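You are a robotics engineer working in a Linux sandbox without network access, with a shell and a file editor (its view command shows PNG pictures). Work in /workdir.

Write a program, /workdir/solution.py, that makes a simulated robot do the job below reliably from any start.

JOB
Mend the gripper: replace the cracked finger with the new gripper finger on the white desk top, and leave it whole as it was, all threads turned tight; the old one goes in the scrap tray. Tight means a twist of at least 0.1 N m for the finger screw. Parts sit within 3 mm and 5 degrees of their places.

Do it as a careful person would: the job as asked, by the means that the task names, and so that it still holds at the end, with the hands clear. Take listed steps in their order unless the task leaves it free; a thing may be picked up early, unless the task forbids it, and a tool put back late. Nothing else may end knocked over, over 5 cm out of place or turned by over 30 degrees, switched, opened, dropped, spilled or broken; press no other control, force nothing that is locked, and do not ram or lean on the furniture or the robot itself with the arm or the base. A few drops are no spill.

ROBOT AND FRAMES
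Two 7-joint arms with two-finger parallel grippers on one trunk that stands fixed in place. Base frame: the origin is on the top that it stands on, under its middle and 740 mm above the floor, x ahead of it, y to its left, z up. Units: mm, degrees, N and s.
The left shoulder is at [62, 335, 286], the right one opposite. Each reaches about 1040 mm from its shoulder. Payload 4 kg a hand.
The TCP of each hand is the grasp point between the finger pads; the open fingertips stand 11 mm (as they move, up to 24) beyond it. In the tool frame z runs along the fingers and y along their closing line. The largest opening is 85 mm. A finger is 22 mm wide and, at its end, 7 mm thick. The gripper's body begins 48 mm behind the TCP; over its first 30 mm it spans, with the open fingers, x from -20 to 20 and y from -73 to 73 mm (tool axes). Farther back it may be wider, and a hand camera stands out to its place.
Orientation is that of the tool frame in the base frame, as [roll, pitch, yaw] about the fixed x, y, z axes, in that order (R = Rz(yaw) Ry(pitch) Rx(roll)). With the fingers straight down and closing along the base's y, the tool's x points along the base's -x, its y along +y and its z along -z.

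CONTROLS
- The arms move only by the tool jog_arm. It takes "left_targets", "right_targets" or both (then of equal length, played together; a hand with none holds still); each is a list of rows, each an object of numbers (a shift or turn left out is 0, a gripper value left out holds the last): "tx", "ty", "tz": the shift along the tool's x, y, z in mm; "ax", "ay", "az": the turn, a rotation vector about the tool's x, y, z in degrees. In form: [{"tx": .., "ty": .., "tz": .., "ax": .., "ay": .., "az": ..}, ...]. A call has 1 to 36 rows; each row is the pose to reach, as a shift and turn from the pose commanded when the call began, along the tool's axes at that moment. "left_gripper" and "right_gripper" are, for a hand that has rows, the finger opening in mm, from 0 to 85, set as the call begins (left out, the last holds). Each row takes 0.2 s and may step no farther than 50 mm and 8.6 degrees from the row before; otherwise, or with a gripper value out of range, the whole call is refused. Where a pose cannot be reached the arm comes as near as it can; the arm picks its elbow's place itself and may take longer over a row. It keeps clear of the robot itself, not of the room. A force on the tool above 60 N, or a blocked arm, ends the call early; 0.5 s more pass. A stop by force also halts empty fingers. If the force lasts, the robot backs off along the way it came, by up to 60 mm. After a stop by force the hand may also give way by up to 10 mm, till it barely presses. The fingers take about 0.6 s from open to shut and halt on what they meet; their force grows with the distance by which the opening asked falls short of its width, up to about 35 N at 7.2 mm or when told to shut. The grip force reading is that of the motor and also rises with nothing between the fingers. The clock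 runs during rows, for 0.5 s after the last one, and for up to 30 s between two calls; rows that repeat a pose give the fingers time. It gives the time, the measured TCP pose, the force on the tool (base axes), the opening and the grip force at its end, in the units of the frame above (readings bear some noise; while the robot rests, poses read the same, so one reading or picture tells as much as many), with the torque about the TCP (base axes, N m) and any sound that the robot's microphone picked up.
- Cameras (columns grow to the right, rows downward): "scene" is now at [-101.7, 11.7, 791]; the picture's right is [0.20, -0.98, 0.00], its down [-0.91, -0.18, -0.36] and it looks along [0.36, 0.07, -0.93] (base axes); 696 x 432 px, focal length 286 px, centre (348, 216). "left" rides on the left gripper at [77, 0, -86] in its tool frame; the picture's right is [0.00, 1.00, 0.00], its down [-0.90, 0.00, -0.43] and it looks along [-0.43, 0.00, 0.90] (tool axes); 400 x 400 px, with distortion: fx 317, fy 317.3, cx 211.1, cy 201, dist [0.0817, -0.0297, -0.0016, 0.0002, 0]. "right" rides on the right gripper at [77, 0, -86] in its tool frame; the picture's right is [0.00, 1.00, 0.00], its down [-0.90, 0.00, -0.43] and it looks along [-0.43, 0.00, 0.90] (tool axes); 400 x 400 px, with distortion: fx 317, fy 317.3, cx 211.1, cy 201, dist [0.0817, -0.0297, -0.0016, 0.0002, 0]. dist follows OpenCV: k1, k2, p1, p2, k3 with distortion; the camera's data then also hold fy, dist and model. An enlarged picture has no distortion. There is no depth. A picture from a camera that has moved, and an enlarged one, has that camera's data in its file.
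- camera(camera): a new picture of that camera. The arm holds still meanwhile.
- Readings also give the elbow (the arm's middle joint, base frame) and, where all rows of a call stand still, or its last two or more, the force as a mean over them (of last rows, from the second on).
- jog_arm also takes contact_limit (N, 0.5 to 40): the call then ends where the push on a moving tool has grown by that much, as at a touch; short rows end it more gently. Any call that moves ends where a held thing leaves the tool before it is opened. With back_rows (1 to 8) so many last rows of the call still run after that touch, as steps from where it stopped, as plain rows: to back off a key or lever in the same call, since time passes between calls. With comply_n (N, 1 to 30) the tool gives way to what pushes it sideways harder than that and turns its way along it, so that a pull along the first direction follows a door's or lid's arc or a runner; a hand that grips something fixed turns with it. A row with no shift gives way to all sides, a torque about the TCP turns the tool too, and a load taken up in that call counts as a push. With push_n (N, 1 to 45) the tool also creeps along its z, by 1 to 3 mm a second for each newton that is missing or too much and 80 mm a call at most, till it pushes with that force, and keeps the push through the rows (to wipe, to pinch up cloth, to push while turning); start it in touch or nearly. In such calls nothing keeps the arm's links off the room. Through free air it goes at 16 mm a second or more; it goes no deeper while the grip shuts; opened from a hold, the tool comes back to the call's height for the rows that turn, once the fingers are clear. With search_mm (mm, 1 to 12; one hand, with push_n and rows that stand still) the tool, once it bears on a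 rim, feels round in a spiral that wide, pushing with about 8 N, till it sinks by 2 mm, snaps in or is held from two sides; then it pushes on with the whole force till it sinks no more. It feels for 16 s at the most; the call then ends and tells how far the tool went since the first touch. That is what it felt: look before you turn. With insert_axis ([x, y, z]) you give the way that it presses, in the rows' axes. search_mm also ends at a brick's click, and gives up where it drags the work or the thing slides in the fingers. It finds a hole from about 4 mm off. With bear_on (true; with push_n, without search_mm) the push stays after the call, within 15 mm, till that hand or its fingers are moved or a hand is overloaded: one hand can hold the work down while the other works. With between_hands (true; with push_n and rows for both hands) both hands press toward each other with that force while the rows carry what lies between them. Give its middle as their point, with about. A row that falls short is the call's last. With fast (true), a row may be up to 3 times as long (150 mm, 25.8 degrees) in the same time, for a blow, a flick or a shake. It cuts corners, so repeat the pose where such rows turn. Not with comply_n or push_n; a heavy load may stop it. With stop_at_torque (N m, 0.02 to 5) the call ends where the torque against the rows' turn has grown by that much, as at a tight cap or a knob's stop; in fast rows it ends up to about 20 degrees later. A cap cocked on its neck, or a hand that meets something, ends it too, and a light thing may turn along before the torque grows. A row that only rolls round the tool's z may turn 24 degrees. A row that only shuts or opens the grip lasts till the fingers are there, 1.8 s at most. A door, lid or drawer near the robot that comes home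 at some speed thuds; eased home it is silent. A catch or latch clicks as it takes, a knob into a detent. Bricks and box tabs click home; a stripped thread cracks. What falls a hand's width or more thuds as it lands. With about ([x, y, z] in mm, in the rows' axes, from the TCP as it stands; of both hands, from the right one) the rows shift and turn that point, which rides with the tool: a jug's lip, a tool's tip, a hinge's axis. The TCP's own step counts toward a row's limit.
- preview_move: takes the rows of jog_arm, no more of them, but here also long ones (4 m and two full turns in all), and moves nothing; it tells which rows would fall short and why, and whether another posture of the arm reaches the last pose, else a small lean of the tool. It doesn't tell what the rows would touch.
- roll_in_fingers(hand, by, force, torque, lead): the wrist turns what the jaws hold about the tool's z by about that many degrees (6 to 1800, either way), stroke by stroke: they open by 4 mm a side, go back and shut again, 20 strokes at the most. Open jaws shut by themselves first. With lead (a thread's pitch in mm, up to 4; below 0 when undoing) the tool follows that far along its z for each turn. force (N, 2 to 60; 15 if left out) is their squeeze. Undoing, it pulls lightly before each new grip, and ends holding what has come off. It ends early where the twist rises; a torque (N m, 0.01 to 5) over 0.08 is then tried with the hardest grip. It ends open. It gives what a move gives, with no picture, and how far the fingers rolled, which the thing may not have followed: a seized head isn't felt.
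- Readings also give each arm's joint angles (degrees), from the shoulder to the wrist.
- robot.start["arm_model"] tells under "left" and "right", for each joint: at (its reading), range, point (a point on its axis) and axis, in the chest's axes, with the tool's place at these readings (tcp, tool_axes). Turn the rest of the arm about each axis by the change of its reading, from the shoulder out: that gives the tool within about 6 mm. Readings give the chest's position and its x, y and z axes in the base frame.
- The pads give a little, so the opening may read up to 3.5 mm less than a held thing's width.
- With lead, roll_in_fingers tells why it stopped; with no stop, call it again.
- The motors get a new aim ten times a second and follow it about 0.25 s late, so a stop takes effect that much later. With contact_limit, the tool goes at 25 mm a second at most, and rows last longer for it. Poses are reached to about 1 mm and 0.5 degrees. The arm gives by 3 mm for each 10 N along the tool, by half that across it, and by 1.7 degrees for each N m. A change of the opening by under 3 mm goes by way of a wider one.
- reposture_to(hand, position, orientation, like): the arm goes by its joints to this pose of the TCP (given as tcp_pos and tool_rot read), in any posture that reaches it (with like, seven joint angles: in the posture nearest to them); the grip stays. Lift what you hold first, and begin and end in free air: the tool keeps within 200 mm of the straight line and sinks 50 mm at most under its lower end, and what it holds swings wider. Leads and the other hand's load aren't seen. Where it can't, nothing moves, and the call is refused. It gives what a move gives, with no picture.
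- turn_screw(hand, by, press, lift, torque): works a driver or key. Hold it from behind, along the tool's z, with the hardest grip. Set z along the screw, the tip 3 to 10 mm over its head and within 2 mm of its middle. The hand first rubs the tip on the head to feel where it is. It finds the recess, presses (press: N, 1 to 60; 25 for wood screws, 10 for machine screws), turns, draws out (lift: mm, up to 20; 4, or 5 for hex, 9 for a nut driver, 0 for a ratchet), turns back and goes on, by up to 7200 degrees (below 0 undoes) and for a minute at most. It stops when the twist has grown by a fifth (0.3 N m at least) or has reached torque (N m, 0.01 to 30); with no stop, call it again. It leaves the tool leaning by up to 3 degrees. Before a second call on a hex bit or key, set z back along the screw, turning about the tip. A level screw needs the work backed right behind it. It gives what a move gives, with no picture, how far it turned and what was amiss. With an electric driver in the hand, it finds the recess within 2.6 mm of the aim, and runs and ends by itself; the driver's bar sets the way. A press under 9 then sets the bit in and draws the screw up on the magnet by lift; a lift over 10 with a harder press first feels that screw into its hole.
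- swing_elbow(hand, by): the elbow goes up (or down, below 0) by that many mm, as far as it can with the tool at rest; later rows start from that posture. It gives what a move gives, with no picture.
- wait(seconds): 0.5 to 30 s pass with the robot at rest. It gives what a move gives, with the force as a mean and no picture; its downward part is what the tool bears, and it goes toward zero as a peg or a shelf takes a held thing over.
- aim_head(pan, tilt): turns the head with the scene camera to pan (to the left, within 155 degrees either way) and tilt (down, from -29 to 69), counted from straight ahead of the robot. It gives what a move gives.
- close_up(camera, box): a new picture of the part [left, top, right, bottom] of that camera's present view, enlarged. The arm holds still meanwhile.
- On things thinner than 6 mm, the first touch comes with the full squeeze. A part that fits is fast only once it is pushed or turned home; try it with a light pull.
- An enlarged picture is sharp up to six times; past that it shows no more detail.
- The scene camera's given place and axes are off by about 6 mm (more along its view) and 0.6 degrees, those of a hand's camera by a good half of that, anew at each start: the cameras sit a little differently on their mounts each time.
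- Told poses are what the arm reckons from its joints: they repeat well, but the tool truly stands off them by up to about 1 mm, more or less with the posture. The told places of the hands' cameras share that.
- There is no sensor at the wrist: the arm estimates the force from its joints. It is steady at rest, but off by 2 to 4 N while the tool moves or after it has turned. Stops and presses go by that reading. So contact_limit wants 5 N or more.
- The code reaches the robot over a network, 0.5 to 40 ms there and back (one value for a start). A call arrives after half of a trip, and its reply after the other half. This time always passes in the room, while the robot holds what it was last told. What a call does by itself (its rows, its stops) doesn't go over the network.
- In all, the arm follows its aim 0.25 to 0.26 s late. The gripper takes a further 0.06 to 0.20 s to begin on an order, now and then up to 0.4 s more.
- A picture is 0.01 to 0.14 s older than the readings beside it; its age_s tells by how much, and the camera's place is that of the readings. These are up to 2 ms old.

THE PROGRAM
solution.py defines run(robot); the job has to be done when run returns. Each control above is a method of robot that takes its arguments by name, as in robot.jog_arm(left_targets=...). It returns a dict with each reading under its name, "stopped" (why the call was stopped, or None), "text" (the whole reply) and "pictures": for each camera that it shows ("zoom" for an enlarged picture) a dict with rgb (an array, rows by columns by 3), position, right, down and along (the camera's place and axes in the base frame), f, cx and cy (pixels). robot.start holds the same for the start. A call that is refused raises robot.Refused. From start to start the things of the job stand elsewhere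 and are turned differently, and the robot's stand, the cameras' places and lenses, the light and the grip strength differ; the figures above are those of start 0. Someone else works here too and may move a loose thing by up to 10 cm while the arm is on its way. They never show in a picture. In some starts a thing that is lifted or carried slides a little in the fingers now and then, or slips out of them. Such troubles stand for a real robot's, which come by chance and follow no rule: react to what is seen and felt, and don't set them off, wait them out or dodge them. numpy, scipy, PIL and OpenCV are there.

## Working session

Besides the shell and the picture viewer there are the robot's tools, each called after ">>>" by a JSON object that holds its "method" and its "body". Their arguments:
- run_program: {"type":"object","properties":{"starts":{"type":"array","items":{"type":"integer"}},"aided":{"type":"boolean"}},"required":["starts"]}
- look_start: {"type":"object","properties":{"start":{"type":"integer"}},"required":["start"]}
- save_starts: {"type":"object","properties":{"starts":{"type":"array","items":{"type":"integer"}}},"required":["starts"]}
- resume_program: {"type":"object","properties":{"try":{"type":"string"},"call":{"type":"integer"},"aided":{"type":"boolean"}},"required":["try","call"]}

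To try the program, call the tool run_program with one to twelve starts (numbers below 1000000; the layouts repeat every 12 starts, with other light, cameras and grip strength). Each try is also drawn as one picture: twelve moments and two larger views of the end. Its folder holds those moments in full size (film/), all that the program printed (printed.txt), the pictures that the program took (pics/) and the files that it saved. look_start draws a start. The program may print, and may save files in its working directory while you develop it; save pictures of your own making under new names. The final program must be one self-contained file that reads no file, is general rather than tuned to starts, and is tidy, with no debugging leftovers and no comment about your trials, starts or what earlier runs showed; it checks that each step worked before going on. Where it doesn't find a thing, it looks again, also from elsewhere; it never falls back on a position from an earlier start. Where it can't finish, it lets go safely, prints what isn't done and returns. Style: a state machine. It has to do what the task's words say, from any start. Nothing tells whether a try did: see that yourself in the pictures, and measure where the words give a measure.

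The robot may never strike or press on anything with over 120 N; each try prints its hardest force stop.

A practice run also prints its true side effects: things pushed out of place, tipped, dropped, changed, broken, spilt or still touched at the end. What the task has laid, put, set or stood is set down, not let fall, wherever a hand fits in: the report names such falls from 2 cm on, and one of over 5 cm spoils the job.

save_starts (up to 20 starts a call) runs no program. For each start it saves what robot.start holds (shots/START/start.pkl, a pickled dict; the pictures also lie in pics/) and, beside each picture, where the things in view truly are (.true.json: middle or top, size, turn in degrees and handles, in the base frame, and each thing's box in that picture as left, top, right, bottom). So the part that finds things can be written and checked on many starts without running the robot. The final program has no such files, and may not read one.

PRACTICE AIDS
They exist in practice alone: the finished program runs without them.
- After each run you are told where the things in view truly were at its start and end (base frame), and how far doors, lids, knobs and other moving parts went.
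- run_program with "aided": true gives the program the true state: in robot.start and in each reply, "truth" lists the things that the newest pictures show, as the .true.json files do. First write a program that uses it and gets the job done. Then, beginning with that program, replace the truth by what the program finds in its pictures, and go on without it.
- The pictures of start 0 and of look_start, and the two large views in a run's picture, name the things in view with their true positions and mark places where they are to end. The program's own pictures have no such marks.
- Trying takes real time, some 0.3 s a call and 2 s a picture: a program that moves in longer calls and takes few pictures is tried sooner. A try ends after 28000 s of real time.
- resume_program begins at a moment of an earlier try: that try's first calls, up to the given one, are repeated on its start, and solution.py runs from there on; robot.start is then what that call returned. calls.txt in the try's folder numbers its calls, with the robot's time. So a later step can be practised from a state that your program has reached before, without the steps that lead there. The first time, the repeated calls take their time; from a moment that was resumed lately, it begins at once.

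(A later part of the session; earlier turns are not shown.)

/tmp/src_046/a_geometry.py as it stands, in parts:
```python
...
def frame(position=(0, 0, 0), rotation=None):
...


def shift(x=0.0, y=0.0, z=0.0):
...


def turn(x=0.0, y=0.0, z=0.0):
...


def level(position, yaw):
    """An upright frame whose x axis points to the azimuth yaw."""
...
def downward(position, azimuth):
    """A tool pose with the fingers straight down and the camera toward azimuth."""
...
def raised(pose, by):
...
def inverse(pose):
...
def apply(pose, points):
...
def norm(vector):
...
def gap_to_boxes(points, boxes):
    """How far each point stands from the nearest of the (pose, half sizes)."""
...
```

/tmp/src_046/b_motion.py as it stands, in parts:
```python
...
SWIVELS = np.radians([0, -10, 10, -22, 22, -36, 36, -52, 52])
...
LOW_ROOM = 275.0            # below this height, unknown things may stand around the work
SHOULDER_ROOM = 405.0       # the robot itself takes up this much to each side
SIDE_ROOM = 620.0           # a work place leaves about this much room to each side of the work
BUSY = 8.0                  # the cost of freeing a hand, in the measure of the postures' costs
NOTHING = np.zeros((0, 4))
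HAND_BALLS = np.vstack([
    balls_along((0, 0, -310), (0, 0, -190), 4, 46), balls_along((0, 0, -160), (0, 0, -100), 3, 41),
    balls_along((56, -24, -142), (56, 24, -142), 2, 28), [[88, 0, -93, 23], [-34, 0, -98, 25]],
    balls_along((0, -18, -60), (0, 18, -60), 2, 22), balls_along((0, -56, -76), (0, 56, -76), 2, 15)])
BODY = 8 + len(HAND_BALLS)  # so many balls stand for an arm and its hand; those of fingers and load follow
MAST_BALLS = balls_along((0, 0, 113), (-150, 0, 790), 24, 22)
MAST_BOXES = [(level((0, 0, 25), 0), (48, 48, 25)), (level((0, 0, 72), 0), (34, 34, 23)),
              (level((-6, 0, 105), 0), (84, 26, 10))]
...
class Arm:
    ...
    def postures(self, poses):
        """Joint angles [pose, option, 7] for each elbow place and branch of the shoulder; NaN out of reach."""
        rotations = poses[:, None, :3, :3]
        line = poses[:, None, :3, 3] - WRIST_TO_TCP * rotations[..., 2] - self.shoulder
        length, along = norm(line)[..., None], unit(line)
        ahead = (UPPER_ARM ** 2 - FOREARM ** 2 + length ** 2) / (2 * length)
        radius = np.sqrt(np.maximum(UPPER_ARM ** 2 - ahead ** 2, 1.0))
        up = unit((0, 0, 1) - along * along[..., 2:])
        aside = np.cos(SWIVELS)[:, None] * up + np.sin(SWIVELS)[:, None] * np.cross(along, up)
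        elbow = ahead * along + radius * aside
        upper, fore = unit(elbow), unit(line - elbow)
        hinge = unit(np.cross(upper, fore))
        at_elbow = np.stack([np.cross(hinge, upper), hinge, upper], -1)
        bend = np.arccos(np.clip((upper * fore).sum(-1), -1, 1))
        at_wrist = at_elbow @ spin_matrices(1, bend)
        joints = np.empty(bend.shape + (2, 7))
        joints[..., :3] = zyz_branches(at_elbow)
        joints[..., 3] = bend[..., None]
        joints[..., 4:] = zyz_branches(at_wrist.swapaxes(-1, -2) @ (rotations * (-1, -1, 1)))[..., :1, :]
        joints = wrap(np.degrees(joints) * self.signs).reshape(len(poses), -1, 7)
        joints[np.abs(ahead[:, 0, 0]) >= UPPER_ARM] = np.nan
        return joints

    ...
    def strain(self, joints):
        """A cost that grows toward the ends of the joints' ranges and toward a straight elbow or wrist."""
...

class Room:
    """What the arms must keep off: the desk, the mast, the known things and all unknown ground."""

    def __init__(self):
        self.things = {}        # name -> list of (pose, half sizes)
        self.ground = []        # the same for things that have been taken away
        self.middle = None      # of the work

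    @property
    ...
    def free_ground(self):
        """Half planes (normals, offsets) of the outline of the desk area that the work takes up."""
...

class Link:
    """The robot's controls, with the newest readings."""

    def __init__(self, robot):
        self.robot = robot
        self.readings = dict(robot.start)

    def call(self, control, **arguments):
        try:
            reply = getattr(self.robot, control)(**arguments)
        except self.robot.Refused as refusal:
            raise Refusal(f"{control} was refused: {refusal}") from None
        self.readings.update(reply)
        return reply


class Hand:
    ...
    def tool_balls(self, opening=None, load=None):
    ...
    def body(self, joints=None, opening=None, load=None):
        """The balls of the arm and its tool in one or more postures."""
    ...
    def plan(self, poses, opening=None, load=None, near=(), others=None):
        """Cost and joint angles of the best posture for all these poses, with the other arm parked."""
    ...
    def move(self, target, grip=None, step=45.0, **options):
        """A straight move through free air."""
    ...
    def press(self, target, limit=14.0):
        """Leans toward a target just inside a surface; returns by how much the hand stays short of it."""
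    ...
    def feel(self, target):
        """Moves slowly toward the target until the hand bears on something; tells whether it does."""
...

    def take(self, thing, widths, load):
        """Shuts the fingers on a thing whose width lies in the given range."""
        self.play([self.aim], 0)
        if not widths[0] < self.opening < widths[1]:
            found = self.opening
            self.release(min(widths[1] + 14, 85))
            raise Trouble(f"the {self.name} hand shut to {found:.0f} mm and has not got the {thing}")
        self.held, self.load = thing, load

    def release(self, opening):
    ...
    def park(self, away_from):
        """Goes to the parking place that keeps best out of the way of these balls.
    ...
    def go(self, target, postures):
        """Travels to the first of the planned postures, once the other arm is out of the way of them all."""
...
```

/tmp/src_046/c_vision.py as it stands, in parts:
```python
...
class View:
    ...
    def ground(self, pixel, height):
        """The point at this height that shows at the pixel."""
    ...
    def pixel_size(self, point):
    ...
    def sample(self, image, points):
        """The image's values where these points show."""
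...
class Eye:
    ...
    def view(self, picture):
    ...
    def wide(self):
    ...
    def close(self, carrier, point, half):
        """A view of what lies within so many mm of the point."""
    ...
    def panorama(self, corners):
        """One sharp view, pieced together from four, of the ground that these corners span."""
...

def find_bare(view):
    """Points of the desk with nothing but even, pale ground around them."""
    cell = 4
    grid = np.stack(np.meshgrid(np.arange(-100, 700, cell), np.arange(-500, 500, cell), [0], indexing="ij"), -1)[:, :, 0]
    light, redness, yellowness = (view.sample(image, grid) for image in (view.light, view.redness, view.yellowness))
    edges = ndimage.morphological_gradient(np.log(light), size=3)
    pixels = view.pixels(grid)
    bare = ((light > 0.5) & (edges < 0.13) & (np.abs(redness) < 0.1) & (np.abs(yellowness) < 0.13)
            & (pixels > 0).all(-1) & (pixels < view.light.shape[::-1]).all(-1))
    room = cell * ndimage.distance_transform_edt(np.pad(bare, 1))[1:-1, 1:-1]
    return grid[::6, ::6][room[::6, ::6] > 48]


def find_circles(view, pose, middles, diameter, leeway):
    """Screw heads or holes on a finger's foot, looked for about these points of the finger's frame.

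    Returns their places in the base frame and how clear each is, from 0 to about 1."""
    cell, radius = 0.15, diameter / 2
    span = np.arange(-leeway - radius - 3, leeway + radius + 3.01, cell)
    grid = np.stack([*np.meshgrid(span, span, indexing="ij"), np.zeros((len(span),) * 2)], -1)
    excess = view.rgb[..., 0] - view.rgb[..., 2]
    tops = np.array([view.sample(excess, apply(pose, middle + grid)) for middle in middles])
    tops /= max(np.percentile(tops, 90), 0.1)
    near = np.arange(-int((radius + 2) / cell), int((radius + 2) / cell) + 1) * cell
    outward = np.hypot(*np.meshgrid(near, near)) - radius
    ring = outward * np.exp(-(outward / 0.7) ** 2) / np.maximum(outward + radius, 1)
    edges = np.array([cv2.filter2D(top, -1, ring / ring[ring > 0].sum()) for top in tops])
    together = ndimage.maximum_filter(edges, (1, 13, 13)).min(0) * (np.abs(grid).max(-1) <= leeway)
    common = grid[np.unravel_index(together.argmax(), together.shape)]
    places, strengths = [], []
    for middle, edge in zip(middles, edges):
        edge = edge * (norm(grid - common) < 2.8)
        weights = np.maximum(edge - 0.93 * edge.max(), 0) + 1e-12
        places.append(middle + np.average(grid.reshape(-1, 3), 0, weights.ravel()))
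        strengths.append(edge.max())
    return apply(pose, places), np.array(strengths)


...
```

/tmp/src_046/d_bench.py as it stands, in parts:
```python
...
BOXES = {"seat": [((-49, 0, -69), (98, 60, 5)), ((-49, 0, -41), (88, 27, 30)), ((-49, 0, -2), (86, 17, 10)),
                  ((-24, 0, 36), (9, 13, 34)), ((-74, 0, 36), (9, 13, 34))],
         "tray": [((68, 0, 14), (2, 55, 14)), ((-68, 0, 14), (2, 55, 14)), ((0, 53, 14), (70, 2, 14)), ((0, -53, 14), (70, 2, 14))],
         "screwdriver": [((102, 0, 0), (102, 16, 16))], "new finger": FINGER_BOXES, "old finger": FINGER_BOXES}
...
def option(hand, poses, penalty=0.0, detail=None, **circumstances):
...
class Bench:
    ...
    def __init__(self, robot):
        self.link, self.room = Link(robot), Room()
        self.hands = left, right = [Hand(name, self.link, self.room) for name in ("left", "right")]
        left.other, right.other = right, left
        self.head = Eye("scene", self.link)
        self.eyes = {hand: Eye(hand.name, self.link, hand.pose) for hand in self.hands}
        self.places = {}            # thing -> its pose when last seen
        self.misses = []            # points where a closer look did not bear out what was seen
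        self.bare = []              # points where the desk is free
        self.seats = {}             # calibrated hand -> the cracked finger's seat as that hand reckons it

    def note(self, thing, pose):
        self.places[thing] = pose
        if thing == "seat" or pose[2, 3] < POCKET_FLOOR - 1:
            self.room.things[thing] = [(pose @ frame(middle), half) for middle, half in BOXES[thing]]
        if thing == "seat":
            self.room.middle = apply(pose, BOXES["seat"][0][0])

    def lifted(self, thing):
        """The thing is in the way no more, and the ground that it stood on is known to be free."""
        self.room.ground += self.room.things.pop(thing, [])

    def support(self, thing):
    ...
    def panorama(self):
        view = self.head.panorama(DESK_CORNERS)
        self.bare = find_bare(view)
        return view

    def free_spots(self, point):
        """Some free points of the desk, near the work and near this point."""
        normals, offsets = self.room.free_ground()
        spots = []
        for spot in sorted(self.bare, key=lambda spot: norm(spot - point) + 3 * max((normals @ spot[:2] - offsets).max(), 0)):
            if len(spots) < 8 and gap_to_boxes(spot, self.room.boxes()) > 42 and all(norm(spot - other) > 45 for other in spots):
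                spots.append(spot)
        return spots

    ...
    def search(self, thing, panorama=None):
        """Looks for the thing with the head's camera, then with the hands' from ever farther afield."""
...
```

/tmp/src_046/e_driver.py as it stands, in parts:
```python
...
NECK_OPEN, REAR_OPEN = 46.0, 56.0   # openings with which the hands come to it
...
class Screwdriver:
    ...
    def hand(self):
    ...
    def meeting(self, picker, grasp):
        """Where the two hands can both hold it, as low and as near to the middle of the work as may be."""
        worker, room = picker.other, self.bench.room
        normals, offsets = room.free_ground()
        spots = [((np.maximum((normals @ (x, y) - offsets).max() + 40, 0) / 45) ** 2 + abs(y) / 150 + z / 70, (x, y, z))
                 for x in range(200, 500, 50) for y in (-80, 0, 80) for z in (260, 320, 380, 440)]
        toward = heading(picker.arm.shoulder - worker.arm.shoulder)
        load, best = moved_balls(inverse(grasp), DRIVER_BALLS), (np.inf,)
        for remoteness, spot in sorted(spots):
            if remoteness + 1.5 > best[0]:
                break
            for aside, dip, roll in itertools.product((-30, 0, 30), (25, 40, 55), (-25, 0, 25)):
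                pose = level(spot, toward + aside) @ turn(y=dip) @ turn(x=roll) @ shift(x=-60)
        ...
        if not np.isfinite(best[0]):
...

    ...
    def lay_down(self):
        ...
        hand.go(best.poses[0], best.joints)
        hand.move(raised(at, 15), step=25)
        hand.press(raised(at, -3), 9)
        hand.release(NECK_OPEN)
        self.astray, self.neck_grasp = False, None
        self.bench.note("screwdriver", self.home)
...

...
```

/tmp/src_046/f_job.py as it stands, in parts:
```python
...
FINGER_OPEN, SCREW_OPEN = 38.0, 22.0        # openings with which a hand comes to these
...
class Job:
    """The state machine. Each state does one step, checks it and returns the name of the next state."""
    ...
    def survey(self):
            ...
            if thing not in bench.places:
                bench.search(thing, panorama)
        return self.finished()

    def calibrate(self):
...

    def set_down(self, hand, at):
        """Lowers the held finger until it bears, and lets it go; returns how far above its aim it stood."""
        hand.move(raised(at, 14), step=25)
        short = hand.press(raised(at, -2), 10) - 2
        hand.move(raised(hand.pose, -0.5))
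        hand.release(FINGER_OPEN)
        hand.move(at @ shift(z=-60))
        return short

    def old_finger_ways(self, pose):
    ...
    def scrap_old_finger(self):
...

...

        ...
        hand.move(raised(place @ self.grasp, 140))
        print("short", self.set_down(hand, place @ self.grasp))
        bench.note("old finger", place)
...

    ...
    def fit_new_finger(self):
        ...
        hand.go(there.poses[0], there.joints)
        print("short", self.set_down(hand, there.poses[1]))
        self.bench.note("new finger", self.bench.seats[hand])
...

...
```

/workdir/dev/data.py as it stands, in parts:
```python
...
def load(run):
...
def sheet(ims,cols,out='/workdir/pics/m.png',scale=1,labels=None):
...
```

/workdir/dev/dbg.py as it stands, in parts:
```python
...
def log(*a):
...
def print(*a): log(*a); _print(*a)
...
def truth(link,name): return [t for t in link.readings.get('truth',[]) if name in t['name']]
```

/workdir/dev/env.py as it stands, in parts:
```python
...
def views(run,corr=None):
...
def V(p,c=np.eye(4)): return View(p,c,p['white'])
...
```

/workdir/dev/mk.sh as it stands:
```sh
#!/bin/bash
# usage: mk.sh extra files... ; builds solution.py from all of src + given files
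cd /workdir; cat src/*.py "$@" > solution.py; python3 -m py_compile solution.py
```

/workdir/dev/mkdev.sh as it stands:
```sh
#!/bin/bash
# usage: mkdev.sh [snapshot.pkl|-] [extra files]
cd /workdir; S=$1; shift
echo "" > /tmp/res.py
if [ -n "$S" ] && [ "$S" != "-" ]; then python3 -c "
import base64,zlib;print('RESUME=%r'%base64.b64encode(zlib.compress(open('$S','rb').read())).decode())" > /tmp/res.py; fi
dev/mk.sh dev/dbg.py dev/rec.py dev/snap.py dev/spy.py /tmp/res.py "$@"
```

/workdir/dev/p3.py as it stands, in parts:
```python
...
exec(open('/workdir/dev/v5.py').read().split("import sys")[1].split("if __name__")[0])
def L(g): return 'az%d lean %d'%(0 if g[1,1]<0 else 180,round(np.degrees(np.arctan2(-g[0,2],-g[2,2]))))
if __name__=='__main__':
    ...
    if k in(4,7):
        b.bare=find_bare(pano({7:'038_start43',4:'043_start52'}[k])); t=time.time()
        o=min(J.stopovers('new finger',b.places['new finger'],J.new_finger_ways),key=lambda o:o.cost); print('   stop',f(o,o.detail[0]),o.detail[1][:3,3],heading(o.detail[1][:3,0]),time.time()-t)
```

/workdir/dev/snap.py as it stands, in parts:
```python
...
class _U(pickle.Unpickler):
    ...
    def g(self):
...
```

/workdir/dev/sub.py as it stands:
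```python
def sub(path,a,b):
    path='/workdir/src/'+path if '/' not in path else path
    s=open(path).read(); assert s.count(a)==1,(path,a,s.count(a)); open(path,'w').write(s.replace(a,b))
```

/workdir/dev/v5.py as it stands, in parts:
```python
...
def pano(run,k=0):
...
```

```bash
cd /workdir && cat > /tmp/e.py <<'EOF'
exec(open('/workdir/dev/sub.py').read())
B='b_motion.py'
sub(B,'''NOTHING = np.zeros((0, 4))
''','''NOTHING = np.zeros((0, 4))
CELL = 5.0                  # of the maps of the ground
GROUND = np.stack(np.meshgrid(np.arange(-400, 900, CELL), np.arange(-800, 800, CELL), [0], indexing="ij"), -1)[:, :, 0]
''')
s=open('/workdir/src/'+B).read()
a=s.index('class Room:'); b=s.index('class Link:')
s=s[:a]+'''def look_up(ground_map, points):
    """The values of a map of the ground under these points."""
    cells = (np.asarray(points)[..., None, :2] - GROUND[0, 0, :2]) / CELL
    return ndimage.map_coordinates(ground_map, np.moveaxis(cells, -1, 0), order=1, mode="nearest")[..., 0]


class Room:
    """What the arms must keep off: the desk, the mast, the known things and all unknown ground."""

    def __init__(self):
        self.things = {}                                # name -> list of (pose, half sizes)
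        self.middle = None                              # of the work
        self.remote = np.full(GROUND.shape[:2], 1e4)    # map of how far it is to the ground that the work takes up
        self.bare = np.zeros(GROUND.shape[:2])          # map of how far around the desk has been seen bare

    @property
    def sides(self):
        """Beyond these, a wall may stand."""
        right, left = (0, 0) if self.middle is None else (self.middle[1] - SIDE_ROOM, self.middle[1] + SIDE_ROOM)
        return min(right, -SHOULDER_ROOM), max(left, SHOULDER_ROOM)

    def claim(self, things, margin=0.0):
        """Counts the ground within the outline of these things, less a margin, as taken up by the work."""
        corners = np.vstack([apply(pose, np.array(list(itertools.product((-1, 1), repeat=3))) * half)
                             for thing in things for pose, half in self.things[thing]])
        normals = np.array([turn(z=angle)[:3, 0] for angle in range(0, 360, 15)]).T
        self.remote = np.minimum(self.remote, (GROUND @ normals - (corners @ normals).max(0)).max(-1) + margin)

    def boxes(self, but=()):
        return MAST_BOXES + [box for name, boxes in self.things.items() if name not in but for box in boxes]

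    def clearance(self, centres, radii, balls, near=()):
        """The least gap between each set of balls and the room; fingers and load may touch the near things."""
        height = centres[..., 2]
        gap = np.max([height - LOW_ROOM, 0.9 * (95 + 0.45 * height - look_up(self.remote, centres)),
                      look_up(self.bare, centres) - 8], axis=0)
        gap[..., :BODY] = np.minimum(gap, height)[..., :BODY]
        gap = np.minimum(gap, np.minimum(centres[..., 1] - self.sides[0], self.sides[1] - centres[..., 1]))
        gap = np.minimum(gap, gap_to_boxes(centres, self.boxes(but=near)))
        if near:
            gap[..., :BODY] = np.minimum(gap[..., :BODY], gap_to_boxes(centres[..., :BODY, :], self.boxes()))
        squares = (centres ** 2).sum(-1)[..., None] - 2 * centres @ balls[:, :3].T + (balls[:, :3] ** 2).sum(-1)
        gap = np.minimum(gap, (np.sqrt(np.maximum(squares, 0)) - balls[:, 3]).min(-1))
        return (gap - radii).min(-1)


'''+s[b:]
open('/workdir/src/'+B,'w').write(s)
sub(B,'''    def take(self, thing, widths, load):''','''    def set_down(self, at, opening):
        """Lowers the held thing to about this pose until it bears, and lets it go."""
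        self.move(raised(at, 15), step=25)
        self.feel(raised(at, -8))
        self.move(raised(self.pose, -0.5))
        self.release(opening)

    def take(self, thing, widths, load):''')
C='c_vision.py'
s=open('/workdir/src/'+C).read()
a=s.index('def find_bare'); b=s.index('def find_circles')
s=s[:a]+'''def find_bare(view):
    """A map of how far around there is nothing but even, pale ground."""
    light, redness, yellowness = (view.sample(image, GROUND) for image in (view.light, view.redness, view.yellowness))
    edges = ndimage.morphological_gradient(np.log(light), size=3)
    pixels = view.pixels(GROUND)
    bare = ((light > 0.5) & (edges < 0.15) & (np.abs(redness) < 0.1) & (np.abs(yellowness) < 0.13)
            & (pixels > 0).all(-1) & (pixels < view.light.shape[::-1]).all(-1))
    return CELL * ndimage.distance_transform_edt(np.pad(bare, 1))[1:-1, 1:-1]


'''+s[b:]
open('/workdir/src/'+C,'w').write(s)
D='d_bench.py'
sub(D,'''            self.room.things[thing] = [(pose @ frame(middle), half) for middle, half in BOXES[thing]]
''','''            self.room.things[thing] = [(pose @ frame(middle), half) for middle, half in BOXES[thing]]
            self.room.claim([thing], 15)
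''')
sub(D,'''        """The thing is in the way no more, and the ground that it stood on is known to be free."""
        self.room.ground += self.room.things.pop(thing, [])
''','''        self.room.things.pop(thing, None)
''')
sub(D,'''        self.bare = find_bare(view)
''','''        bare = find_bare(view)
        self.bare, self.room.bare = GROUND[::5, ::5][bare[::5, ::5] > 48], np.maximum(self.room.bare, bare)
''')
sub(D,'''        normals, offsets = self.room.free_ground()
        spots = []
        for spot in sorted(self.bare, key=lambda spot: norm(spot - point) + 3 * max((normals @ spot[:2] - offsets).max(), 0)):
''','''        spots = []
        for spot in self.bare[np.argsort(norm(self.bare - point) + 2 * np.maximum(look_up(self.room.remote, self.bare), 0))]:
''')
sub(D,"self.bare = []              # points","self.bare = GROUND[0, :0]   # points")
E='e_driver.py'
sub(E,'''        normals, offsets = room.free_ground()
        spots = [((np.maximum((normals @ (x, y) - offsets).max() + 40, 0) / 45) ** 2''','''        spots = [((max(look_up(room.remote, (x, y)) + 40, 0) / 45) ** 2''')
sub(E,'''        hand.move(raised(at, 15), step=25)
        hand.press(raised(at, -3), 9)
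        hand.release(NECK_OPEN)
''','''        hand.set_down(at, NECK_OPEN)
''')
F='f_job.py'
sub(F,'''                bench.search(thing, panorama)
        return''','''                bench.search(thing, panorama)
        bench.room.claim(bench.room.things)
        return''')
sub(F,'''    def set_down(self, hand, at):
        """Lowers the held finger until it bears, and lets it go; returns how far above its aim it stood."""
        hand.move(raised(at, 14), step=25)
        short = hand.press(raised(at, -2), 10) - 2
        hand.move(raised(hand.pose, -0.5))
        hand.release(FINGER_OPEN)
        hand.move(at @ shift(z=-60))
        return short
''','''    def set_down(self, hand, at):
        hand.set_down(at, FINGER_OPEN)
        hand.move(at @ shift(z=-60))
''')
sub(F,'print("short", self.set_down(hand, place @ self.grasp))','self.set_down(hand, place @ self.grasp)')
sub(F,'print("short", self.set_down(hand, there.poses[1]))','self.set_down(hand, there.poses[1])')
EOF
python3 /tmp/e.py
cat >> dev/snap.py <<'EOF'
_up1=upgrade
def upgrade(job):
    _up1(job); b=job.bench
    if not hasattr(b.room,'remote'):
        r=b.room; r.remote=np.full(GROUND.shape[:2],1e4); r.bare=np.zeros(GROUND.shape[:2])
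        keep=dict(r.things); r.things={k:v for k,v in keep.items() if k in('seat','tray')}; r.things['g']=r.ground[:3]; r.claim(r.things); r.things=keep
        for t in keep: r.claim([t],15)
        b.bare=np.array(b.bare,float)
        for p in b.bare: r.bare=np.maximum(r.bare,48-norm(GROUND-p))
EOF
cat > dev/p1.py <<'EOF'
exec(open('/workdir/dev/v5.py').read().split("if __name__")[0])
import time,os
class Fake:
    start=pickle.load(open('/workdir/shots/1/start.pkl','rb'))
PANO={0:'046_start48',1:'046_start49',2:'046_start50',3:'046_start63',4:'046_start64',5:'046_start53',6:'045_start54',7:'045_start55',8:'046_start68',9:'045_start57',10:'045_start58',11:'046_start59'}
def bare_for(k):
    f='/workdir/pics/bare%d.npy'%k
    if not os.path.exists(f): np.save(f,find_bare(pano(PANO[k])))
    return np.load(f)
def bench_for(k):
    J=Job(Fake); b=J.bench; C,N,Dr,H,T=LAYOUTS[k]
    b.note('seat',level((*C[:2],74),C[2])); b.note('new finger',level((*N[:2],0),N[2])); b.note('tray',level((*T[:2],0),T[2]))
    b.note('screwdriver',level((*Dr[:2],13),Dr[2])@shift(-12)@turn(y=3)@shift(-90))
    b.room.claim(b.room.things); bare=bare_for(k); b.room.bare=bare; b.bare=GROUND[::5, ::5][bare[::5, ::5] > 48]
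    for h in b.hands:
        b.seats[h]=b.places['seat']; b.link.readings[h.name+'_joint angles']=j=h.plan([h.home])[1][0]
        b.link.readings[h.name+'_tcp_pos']=h.home[:3,3]; b.link.readings[h.name+'_tool_rot']=Rotation.from_matrix(h.home[:3,:3]).as_euler('xyz',degrees=True); h.aim=h.pose
    return J,b
EOF
cat > dev/p2.py <<'EOF'
exec(open('/workdir/dev/p1.py').read())
def why(h,b,poses,opening,load=NOTHING,ignore=()):
    joints=h.arm.postures(np.array(poses)); st=h.arm.strain(joints).max(0)+np.repeat(SWIVELS**2*2,2)
    cost,j=h.plan(poses,opening=opening,load=load,near=ignore)
    if not np.isfinite(cost): j=joints[:,np.argmin(st)]
    if np.isnan(j).any(): return 'out of reach'
    tb=h.tool_balls(opening,load); c,r=h.arm.balls(j,tb)
    H=c[...,2]
    G={'unknown':np.max([H-LOW_ROOM,0.9*(95+0.45*H-look_up(b.room.remote,c)),look_up(b.room.bare,c)-8],0),'desk':np.where(np.arange(len(r))<BODY,H,999),'sides':np.minimum(c[...,1]-b.room.sides[0],b.room.sides[1]-c[...,1])}
    for n,boxes in list(b.room.things.items())+[('mastb',MAST_BOXES)]:
        for i,(pose,half) in enumerate(boxes):
            G[n+str(i)]=norm(np.maximum(np.abs(apply(inverse(pose),c))-half,0))
            if n in ignore: G[n+str(i)][...,BODY:]=999
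    for n,balls in (('mast',MAST_BALLS),('ocol',h.other.arm.column),('oup',h.other.arm.upright),('own',h.arm.column)):
        G[n]=(norm(c[...,None,:]-balls[:,:3])-balls[:,3]).min(-1)
    G['own'][...,:8]=999
    L=sorted(((g-r).min(),n,np.unravel_index((g-r).argmin(),g.shape)) for n,g in G.items())[:3]
    return 'cost %.1f strain %.1f'%(cost,h.arm.strain(j).max()),[(np.round(float(g)),n,tuple(map(int,i))) for g,n,i in L],j[-1].round()
EOF
python3 - <<'EOF'
s=open('/workdir/dev/p3.py').read()
s="exec(open('/workdir/dev/p2.py').read())\n"+s[s.index('def L(g)'):]
s=s.replace("b.bare=find_bare(pano({7:'038_start43',4:'043_start52'}[k])); ","")
open('/workdir/dev/p3.py','w').write(s)
EOF
time python3 dev/p3.py
cat > /tmp/a.py <<'EOF'
exec(open('/workdir/dev/p1.py').read())
ims=[]
for k in range(12):
    J,b=bench_for(k); im=np.dstack([np.clip(255-b.room.remote*2.5,0,255)*(b.room.remote<95),np.clip(b.room.bare*3,0,255),np.zeros_like(b.room.bare)+255*(gap_to_boxes(GROUND,b.room.boxes())<5)]).astype(np.uint8)
    ims.append(im[::-1,::-1])
sheet(ims,4,labels=range(12))
EOF
python3 /tmp/a.py
```

```text
0 worker r {'r': 2.4, 'l': 8.6} | old l 7.0 az180 lean 0 yaw 29 | new l 1.8 az180 lean 0 | screws l 4.2 az0 lean 0 l 8.3 az180 lean 0 1.9
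1 worker l {'r': 8.8, 'l': 3.4} | old r 4.7 az0 lean 0 yaw -30 | new r 1.0 az180 lean 0 | screws r 3.5 az0 lean 0 r 6.8 az0 lean 0 1.9
2 worker l {'r': inf, 'l': 12.3} | old l 20.1 az0 lean 0 yaw -149 | new l 11.4 az0 lean 0 | screws l 11.7 az0 lean 0 l 14.2 az0 lean 12 2.2
3 worker l {'r': inf, 'l': 14.0} | old l 20.6 az0 lean 0 yaw -149 | new l 9.1 az0 lean 0 | screws l 11.4 az0 lean 0 l 14.6 az0 lean 12 2.1
4 worker r {'r': 1.3, 'l': 9.9} | old l 5.3 az0 lean 15 yaw -59 | new l inf az180 lean 45 | screws l 4.5 az0 lean 0 l 5.3 az0 lean 12 2.1
   stop l 10.6 az180 lean 45 [300. -37.   0.] -90.00000000000001 5.376507997512817
5 worker r {'r': 3.5, 'l': 4.4} | old l 6.0 az0 lean 15 yaw -30 | new l 7.6 az0 lean 45 | screws l 4.8 az0 lean 12 l 5.8 az0 lean 12 2.2
6 worker r {'r': 2.4, 'l': 11.8} | old l 4.5 az0 lean 15 yaw -59 | new l 2.6 az0 lean 0 | screws l 2.2 az0 lean 0 l 4.8 az0 lean 12 2.6
7 worker r {'r': 4.3, 'l': 19.1} | old l 7.0 az0 lean 15 yaw -30 | new l inf az0 lean 45 | screws l 5.5 az0 lean 12 l 6.3 az0 lean 12 2.0
   stop l 9.7 az0 lean 45 [275. -62.   0.] -90.00000000000001 2.6571590900421143
8 worker l {'r': 9.8, 'l': 2.1} | old r 4.1 az0 lean 0 yaw 119 | new r 0.6 az0 lean 0 | screws r 2.2 az0 lean 0 r 5.6 az0 lean 12 3.1
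9 worker l {'r': 9.5, 'l': 2.5} | old r 4.6 az180 lean 0 yaw -59 | new r 1.8 az180 lean -15 | screws r 3.3 az0 lean 0 r 6.8 az0 lean 0 2.1
10 worker r {'r': 2.4, 'l': 8.9} | old l 7.4 az180 lean 0 yaw 0 | new l 1.9 az180 lean 0 | screws l 4.1 az0 lean 0 l 8.6 az180 lean 0 1.9
11 worker r {'r': 2.3, 'l': 8.6} | old l 7.0 az180 lean 0 yaw 29 | new l 3.0 az180 lean -15 | screws l 5.3 az0 lean 0 l 8.3 az180 lean 0 1.9
real	0m40.460s
user	0m40.069s
sys	0m0.558s
```

View /workdir/pics/m.png

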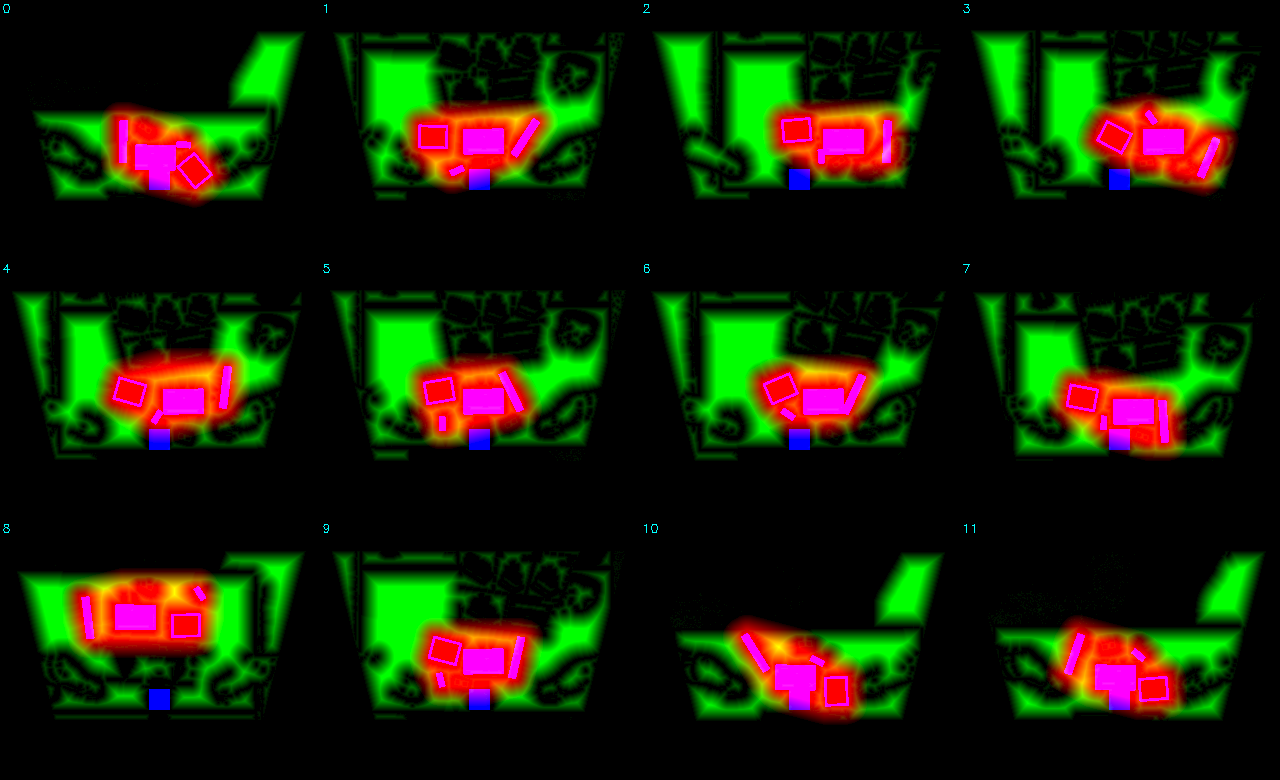

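```bash
cd /workdir && cat > dev/x1.py <<'EOF'

def _exp(self):
    b=self.bench
    for h in b.hands: h.park(h.other.body())
    b.panorama()
    P=np.array([145,-238,4.])
    b.head.close(np.eye(4),P,40)
    for h in b.hands:
        for height,az,lean in ((330,0,0),(150,0,0),(90,0,0),(90,90,0),(90,-90,0),(110,0,-40),(110,180,40)):
            pose=frame(P)@turn(z=az)@turn(y=lean)@downward((0,0,height),0)
            o=option(h,[pose],opening=22)
            print(h.name,height,az,lean,o.cost)
            if o.cost<12:
                try: h.go(pose,o.joints)
                except Blocked: continue
                h.release(22); b.eyes[h].wide(); b.view(h,P,22)
                print([ (t['centre'],t['yaw'],t['tilt']) for t in truth(b.link,'finger screw') if t['centre'][2]<10])
    print([t for t in truth(b.link,'finger screw') if t['centre'][2]<10])
    return 'done'
Job.exp=_exp
def PATCH(job): job.state='exp'
EOF
dev/mkdev.sh runs/046_start49/snap_0315_take_screw.pkl dev/x1.py
```

```text
(no output)
```

>>> {"method": "resume_program", "body": {"try": "046_start49", "call": 315, "aided": true}}

```text
start 49: the program ran to its end; ended at 653 s after 33 calls; force stops 0; side effects: none; picture: runs/047_start49/film.png
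truly, at the start (base frame, mm): gripper finger middle [44.0, 112.0, 35.0], turned -66.0 degrees; gripper finger middle [190.0, 29.0, 109.0], turned 90.0 degrees; cracked finger middle [190.0, -69.0, 109.0], turned -90.0 degrees; scrap tray top [213.0, 232.0, 4.0], turned -92.0 degrees; leaflet middle [464.0, -40.0, 133.0], turned -83.0 degrees; tape measure middle [760.0, 440.0, 33.0], turned 115.0 degrees; scrap tray middle [213.0, 232.0, 14.0], turned -92.0 degrees; cross screwdriver middle [209.0, -229.0, 15.0], turned -33.0 degrees
truly, at the end (base frame, mm): gripper finger middle [190.0, -69.0, 109.0], turned -90.0 degrees; gripper finger middle [190.0, 29.0, 109.0], turned 90.0 degrees; finger screw middle [165.0, -207.0, 4.0], turned -161.0 degrees; cracked finger middle [212.0, 231.0, 39.0], turned -30.0 degrees; scrap tray top [213.0, 232.0, 4.0], turned -92.0 degrees; screw holder middle [91.0, -64.0, 7.0], turned -70.0 degrees; cross screwdriver middle [280.0, 399.0, 8.0], turned -60.0 degrees; leaflet middle [464.0, -40.0, 133.0], turned -83.0 degrees
left 330 0 0 0.4344882063620987
[([165.0, -207.0, 4.0], -161.0, 77)]
left 150 0 0 0.05662795829370179
[([165.0, -207.0, 4.0], -161.0, 77)]
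left 90 0 0 0.1150594072112729
[]
left 90 90 0 1.2119931375516504
[([165.0, -207.0, 4.0], -161.0, 77)]
left 90 -90 0 inf
left 110 0 -40 inf
left 110 180 40 inf
right 330 0 0 0.18938643248169523
[([165.0, -207.0, 4.0], -161.0, 77)]
right 150 0 0 inf
right 90 0 0 inf
right 90 90 0 inf
right 90 -90 0 inf
right 110 0 -40 inf
right 110 180 40 inf
[{'name': 'finger screw', 'centre': [165.0, -207.0, 4.0], 'size': [11.0, 11.0, 17.0], 'yaw': -161.0, 'tilt': 77, 'foot_top_z': [-4.0, 13.0]}]
Not done: put both screws in the new finger; tighten both screws; check that both screws are tight; check the work; put the screwdriver back.
end call 348 t 652.9
```

```bash
cd /workdir && cat > /tmp/a.py <<'EOF'
exec(open('/workdir/dev/v5.py').read().split("if __name__")[0])
R=views('047_start49'); S=np.array([165,-207,4.])
ims=[]
v=pano('047_start49'); u=np.int32(v.pixels(S)); im=np.uint8(np.clip(v.rgb*190,0,255)); ims.append(cv2.resize(im[u[1]-100:u[1]+100,u[0]-100:u[0]+100],(400,400),interpolation=cv2.INTER_CUBIC))
for p in R[5:]: ims.append(cv2.resize(p['rgb'],(400,400)) if p['camera']!='scene' else p['rgb'][:400,:400]); print(p['n'],p['camera'],p['f'],p['position'],p['rgb'].shape)
sheet(ims,4)
EOF
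python3 /tmp/a.py
```

```text
322 scene 1792.7 [-102.     0.1  794.5] (432, 696, 3)
327 left 325.5 [ 221.6 -238.   420. ] (400, 400, 3)
328 left 1928.4 [ 221.6 -238.   420. ] (400, 400, 3)
332 left 325.5 [ 221.6 -237.7  239.4] (400, 400, 3)
333 left 1894.8 [ 221.6 -237.7  239.5] (400, 400, 3)
337 left 325.5 [ 221.3 -238.1  180. ] (400, 400, 3)
338 left 1765.2 [ 221.3 -238.   180. ] (400, 400, 3)
342 left 325.5 [ 144.7 -160.1  179.6] (400, 400, 3)
343 left 1763.2 [ 144.7 -160.1  179.6] (400, 400, 3)
347 right 325.5 [ 222.4 -238.3  420. ] (400, 400, 3)
348 right 1899.5 [ 222.4 -238.3  420. ] (400, 400, 3)
```

View /workdir/pics/m.png

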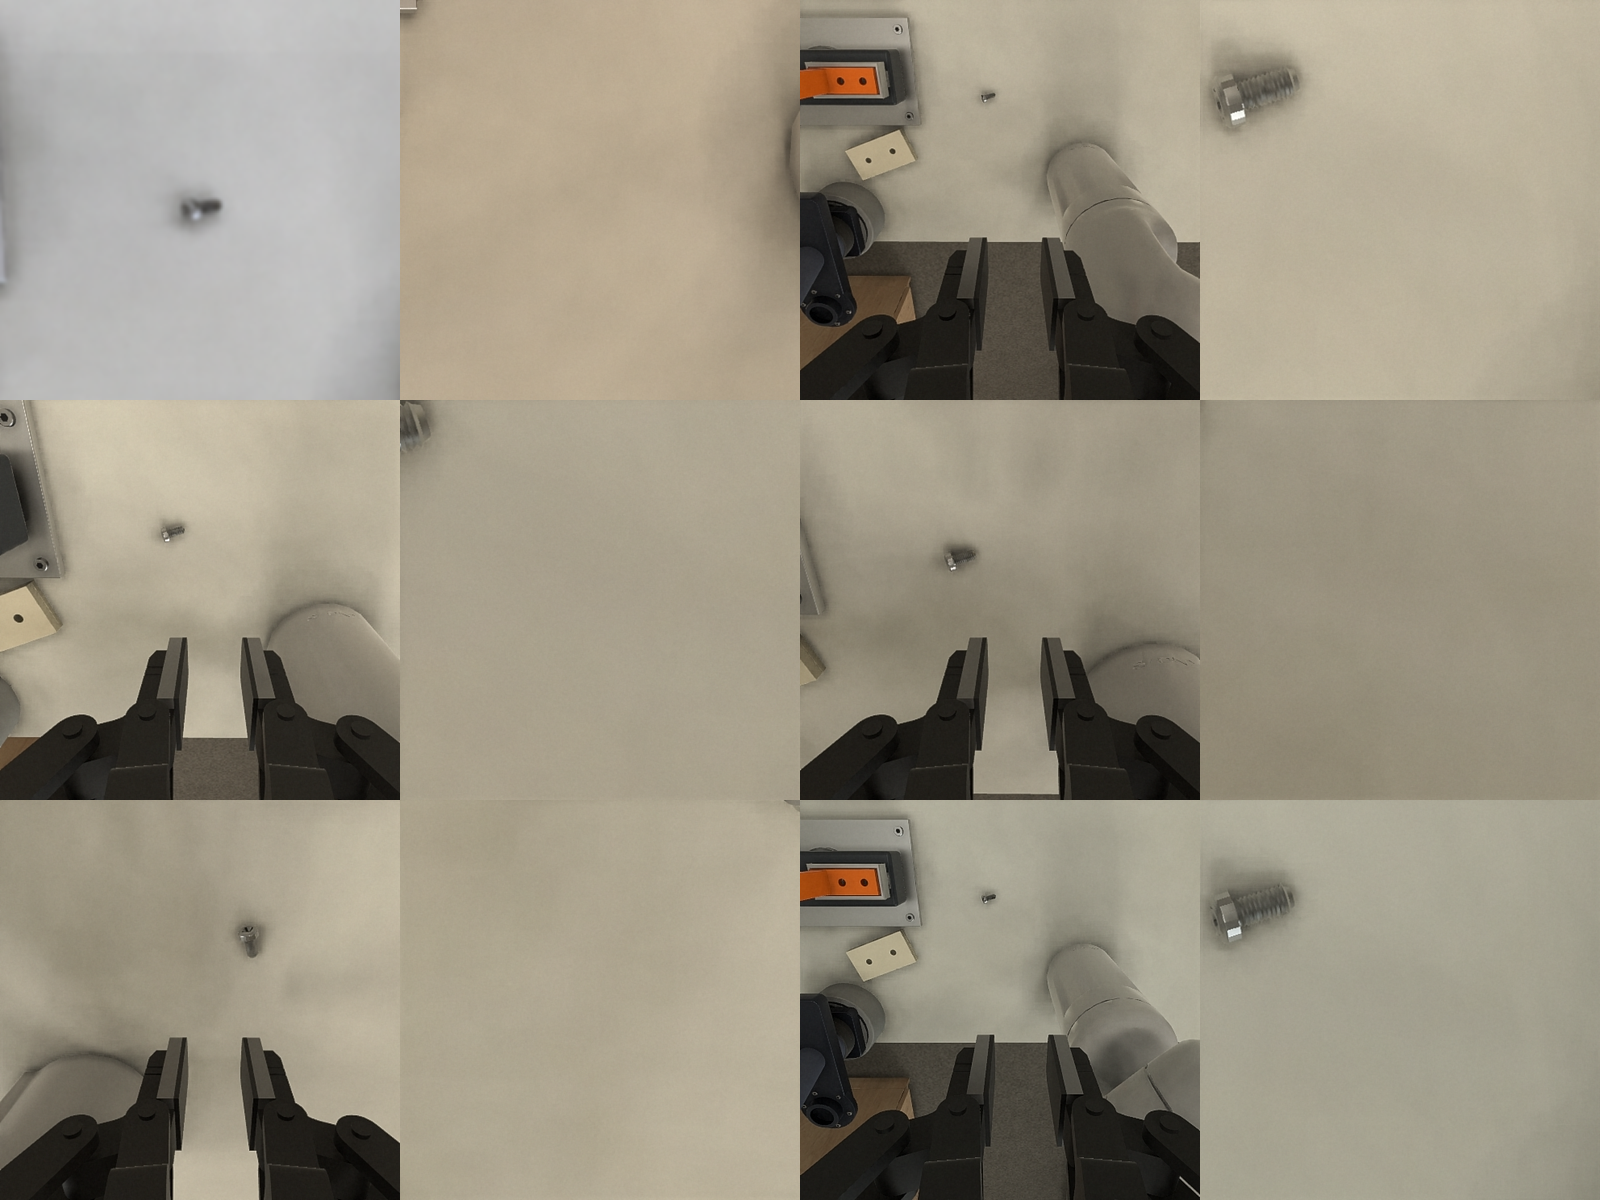

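```bash
cd /workdir
cat > /tmp/a.py <<'EOF'
exec(open('/workdir/dev/v5.py').read().split("if __name__")[0])
R=views('047_start49'); S=np.array([165,-207,4.])
Q=[p for p in views('046_start49') if p['n']==348]
VS=[(pano('047_start49'),S)]+[(V(p),S) for p in R[5:] if p['n'] in(327,328,332,337,342,348)]+[(V(Q[0]),np.array([144,-224,4.]))]
ims=[];a=[];b=[];c=[]
for v,S in VS:
    size=v.pixel_size(S); u=v.pixels(S); r=22/size
    M=np.array([[200/(2*r),0,100-u[0]*100/r],[0,200/(2*r),100-u[1]*100/r]])
    W=lambda im: cv2.warpAffine(im.astype(np.float32),M,(200,200),flags=cv2.INTER_LINEAR,borderMode=cv2.BORDER_REPLICATE)
    L=np.log(v.rgb); k=max(1,int(2.5/size))
    small=cv2.resize(L,None,fx=1/k,fy=1/k,interpolation=cv2.INTER_AREA); n=int(30/size/k)|1
    bg=cv2.resize(np.dstack([ndimage.median_filter(small[...,i],n) for i in range(3)]),L.shape[1::-1])
    d=np.abs(L-bg).max(-1)
    s=max(1,0.5/size); g=ndimage.gaussian_gradient_magnitude(np.log(v.light),s*0.6)/size
    ims.append(np.uint8(np.clip(W(v.rgb)*190,0,255))); a.append(np.uint8(np.clip(W(d)*300,0,255))); b.append(np.uint8(np.clip(W(g)*700,0,255))); c.append(np.uint8(255*(W(d)>0.3))//2+np.uint8(255*(W(d)>0.42))//2)
sheet(ims+a+b+c,len(VS))
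EOF
python3 /tmp/a.py
```

```text
(no output)
```

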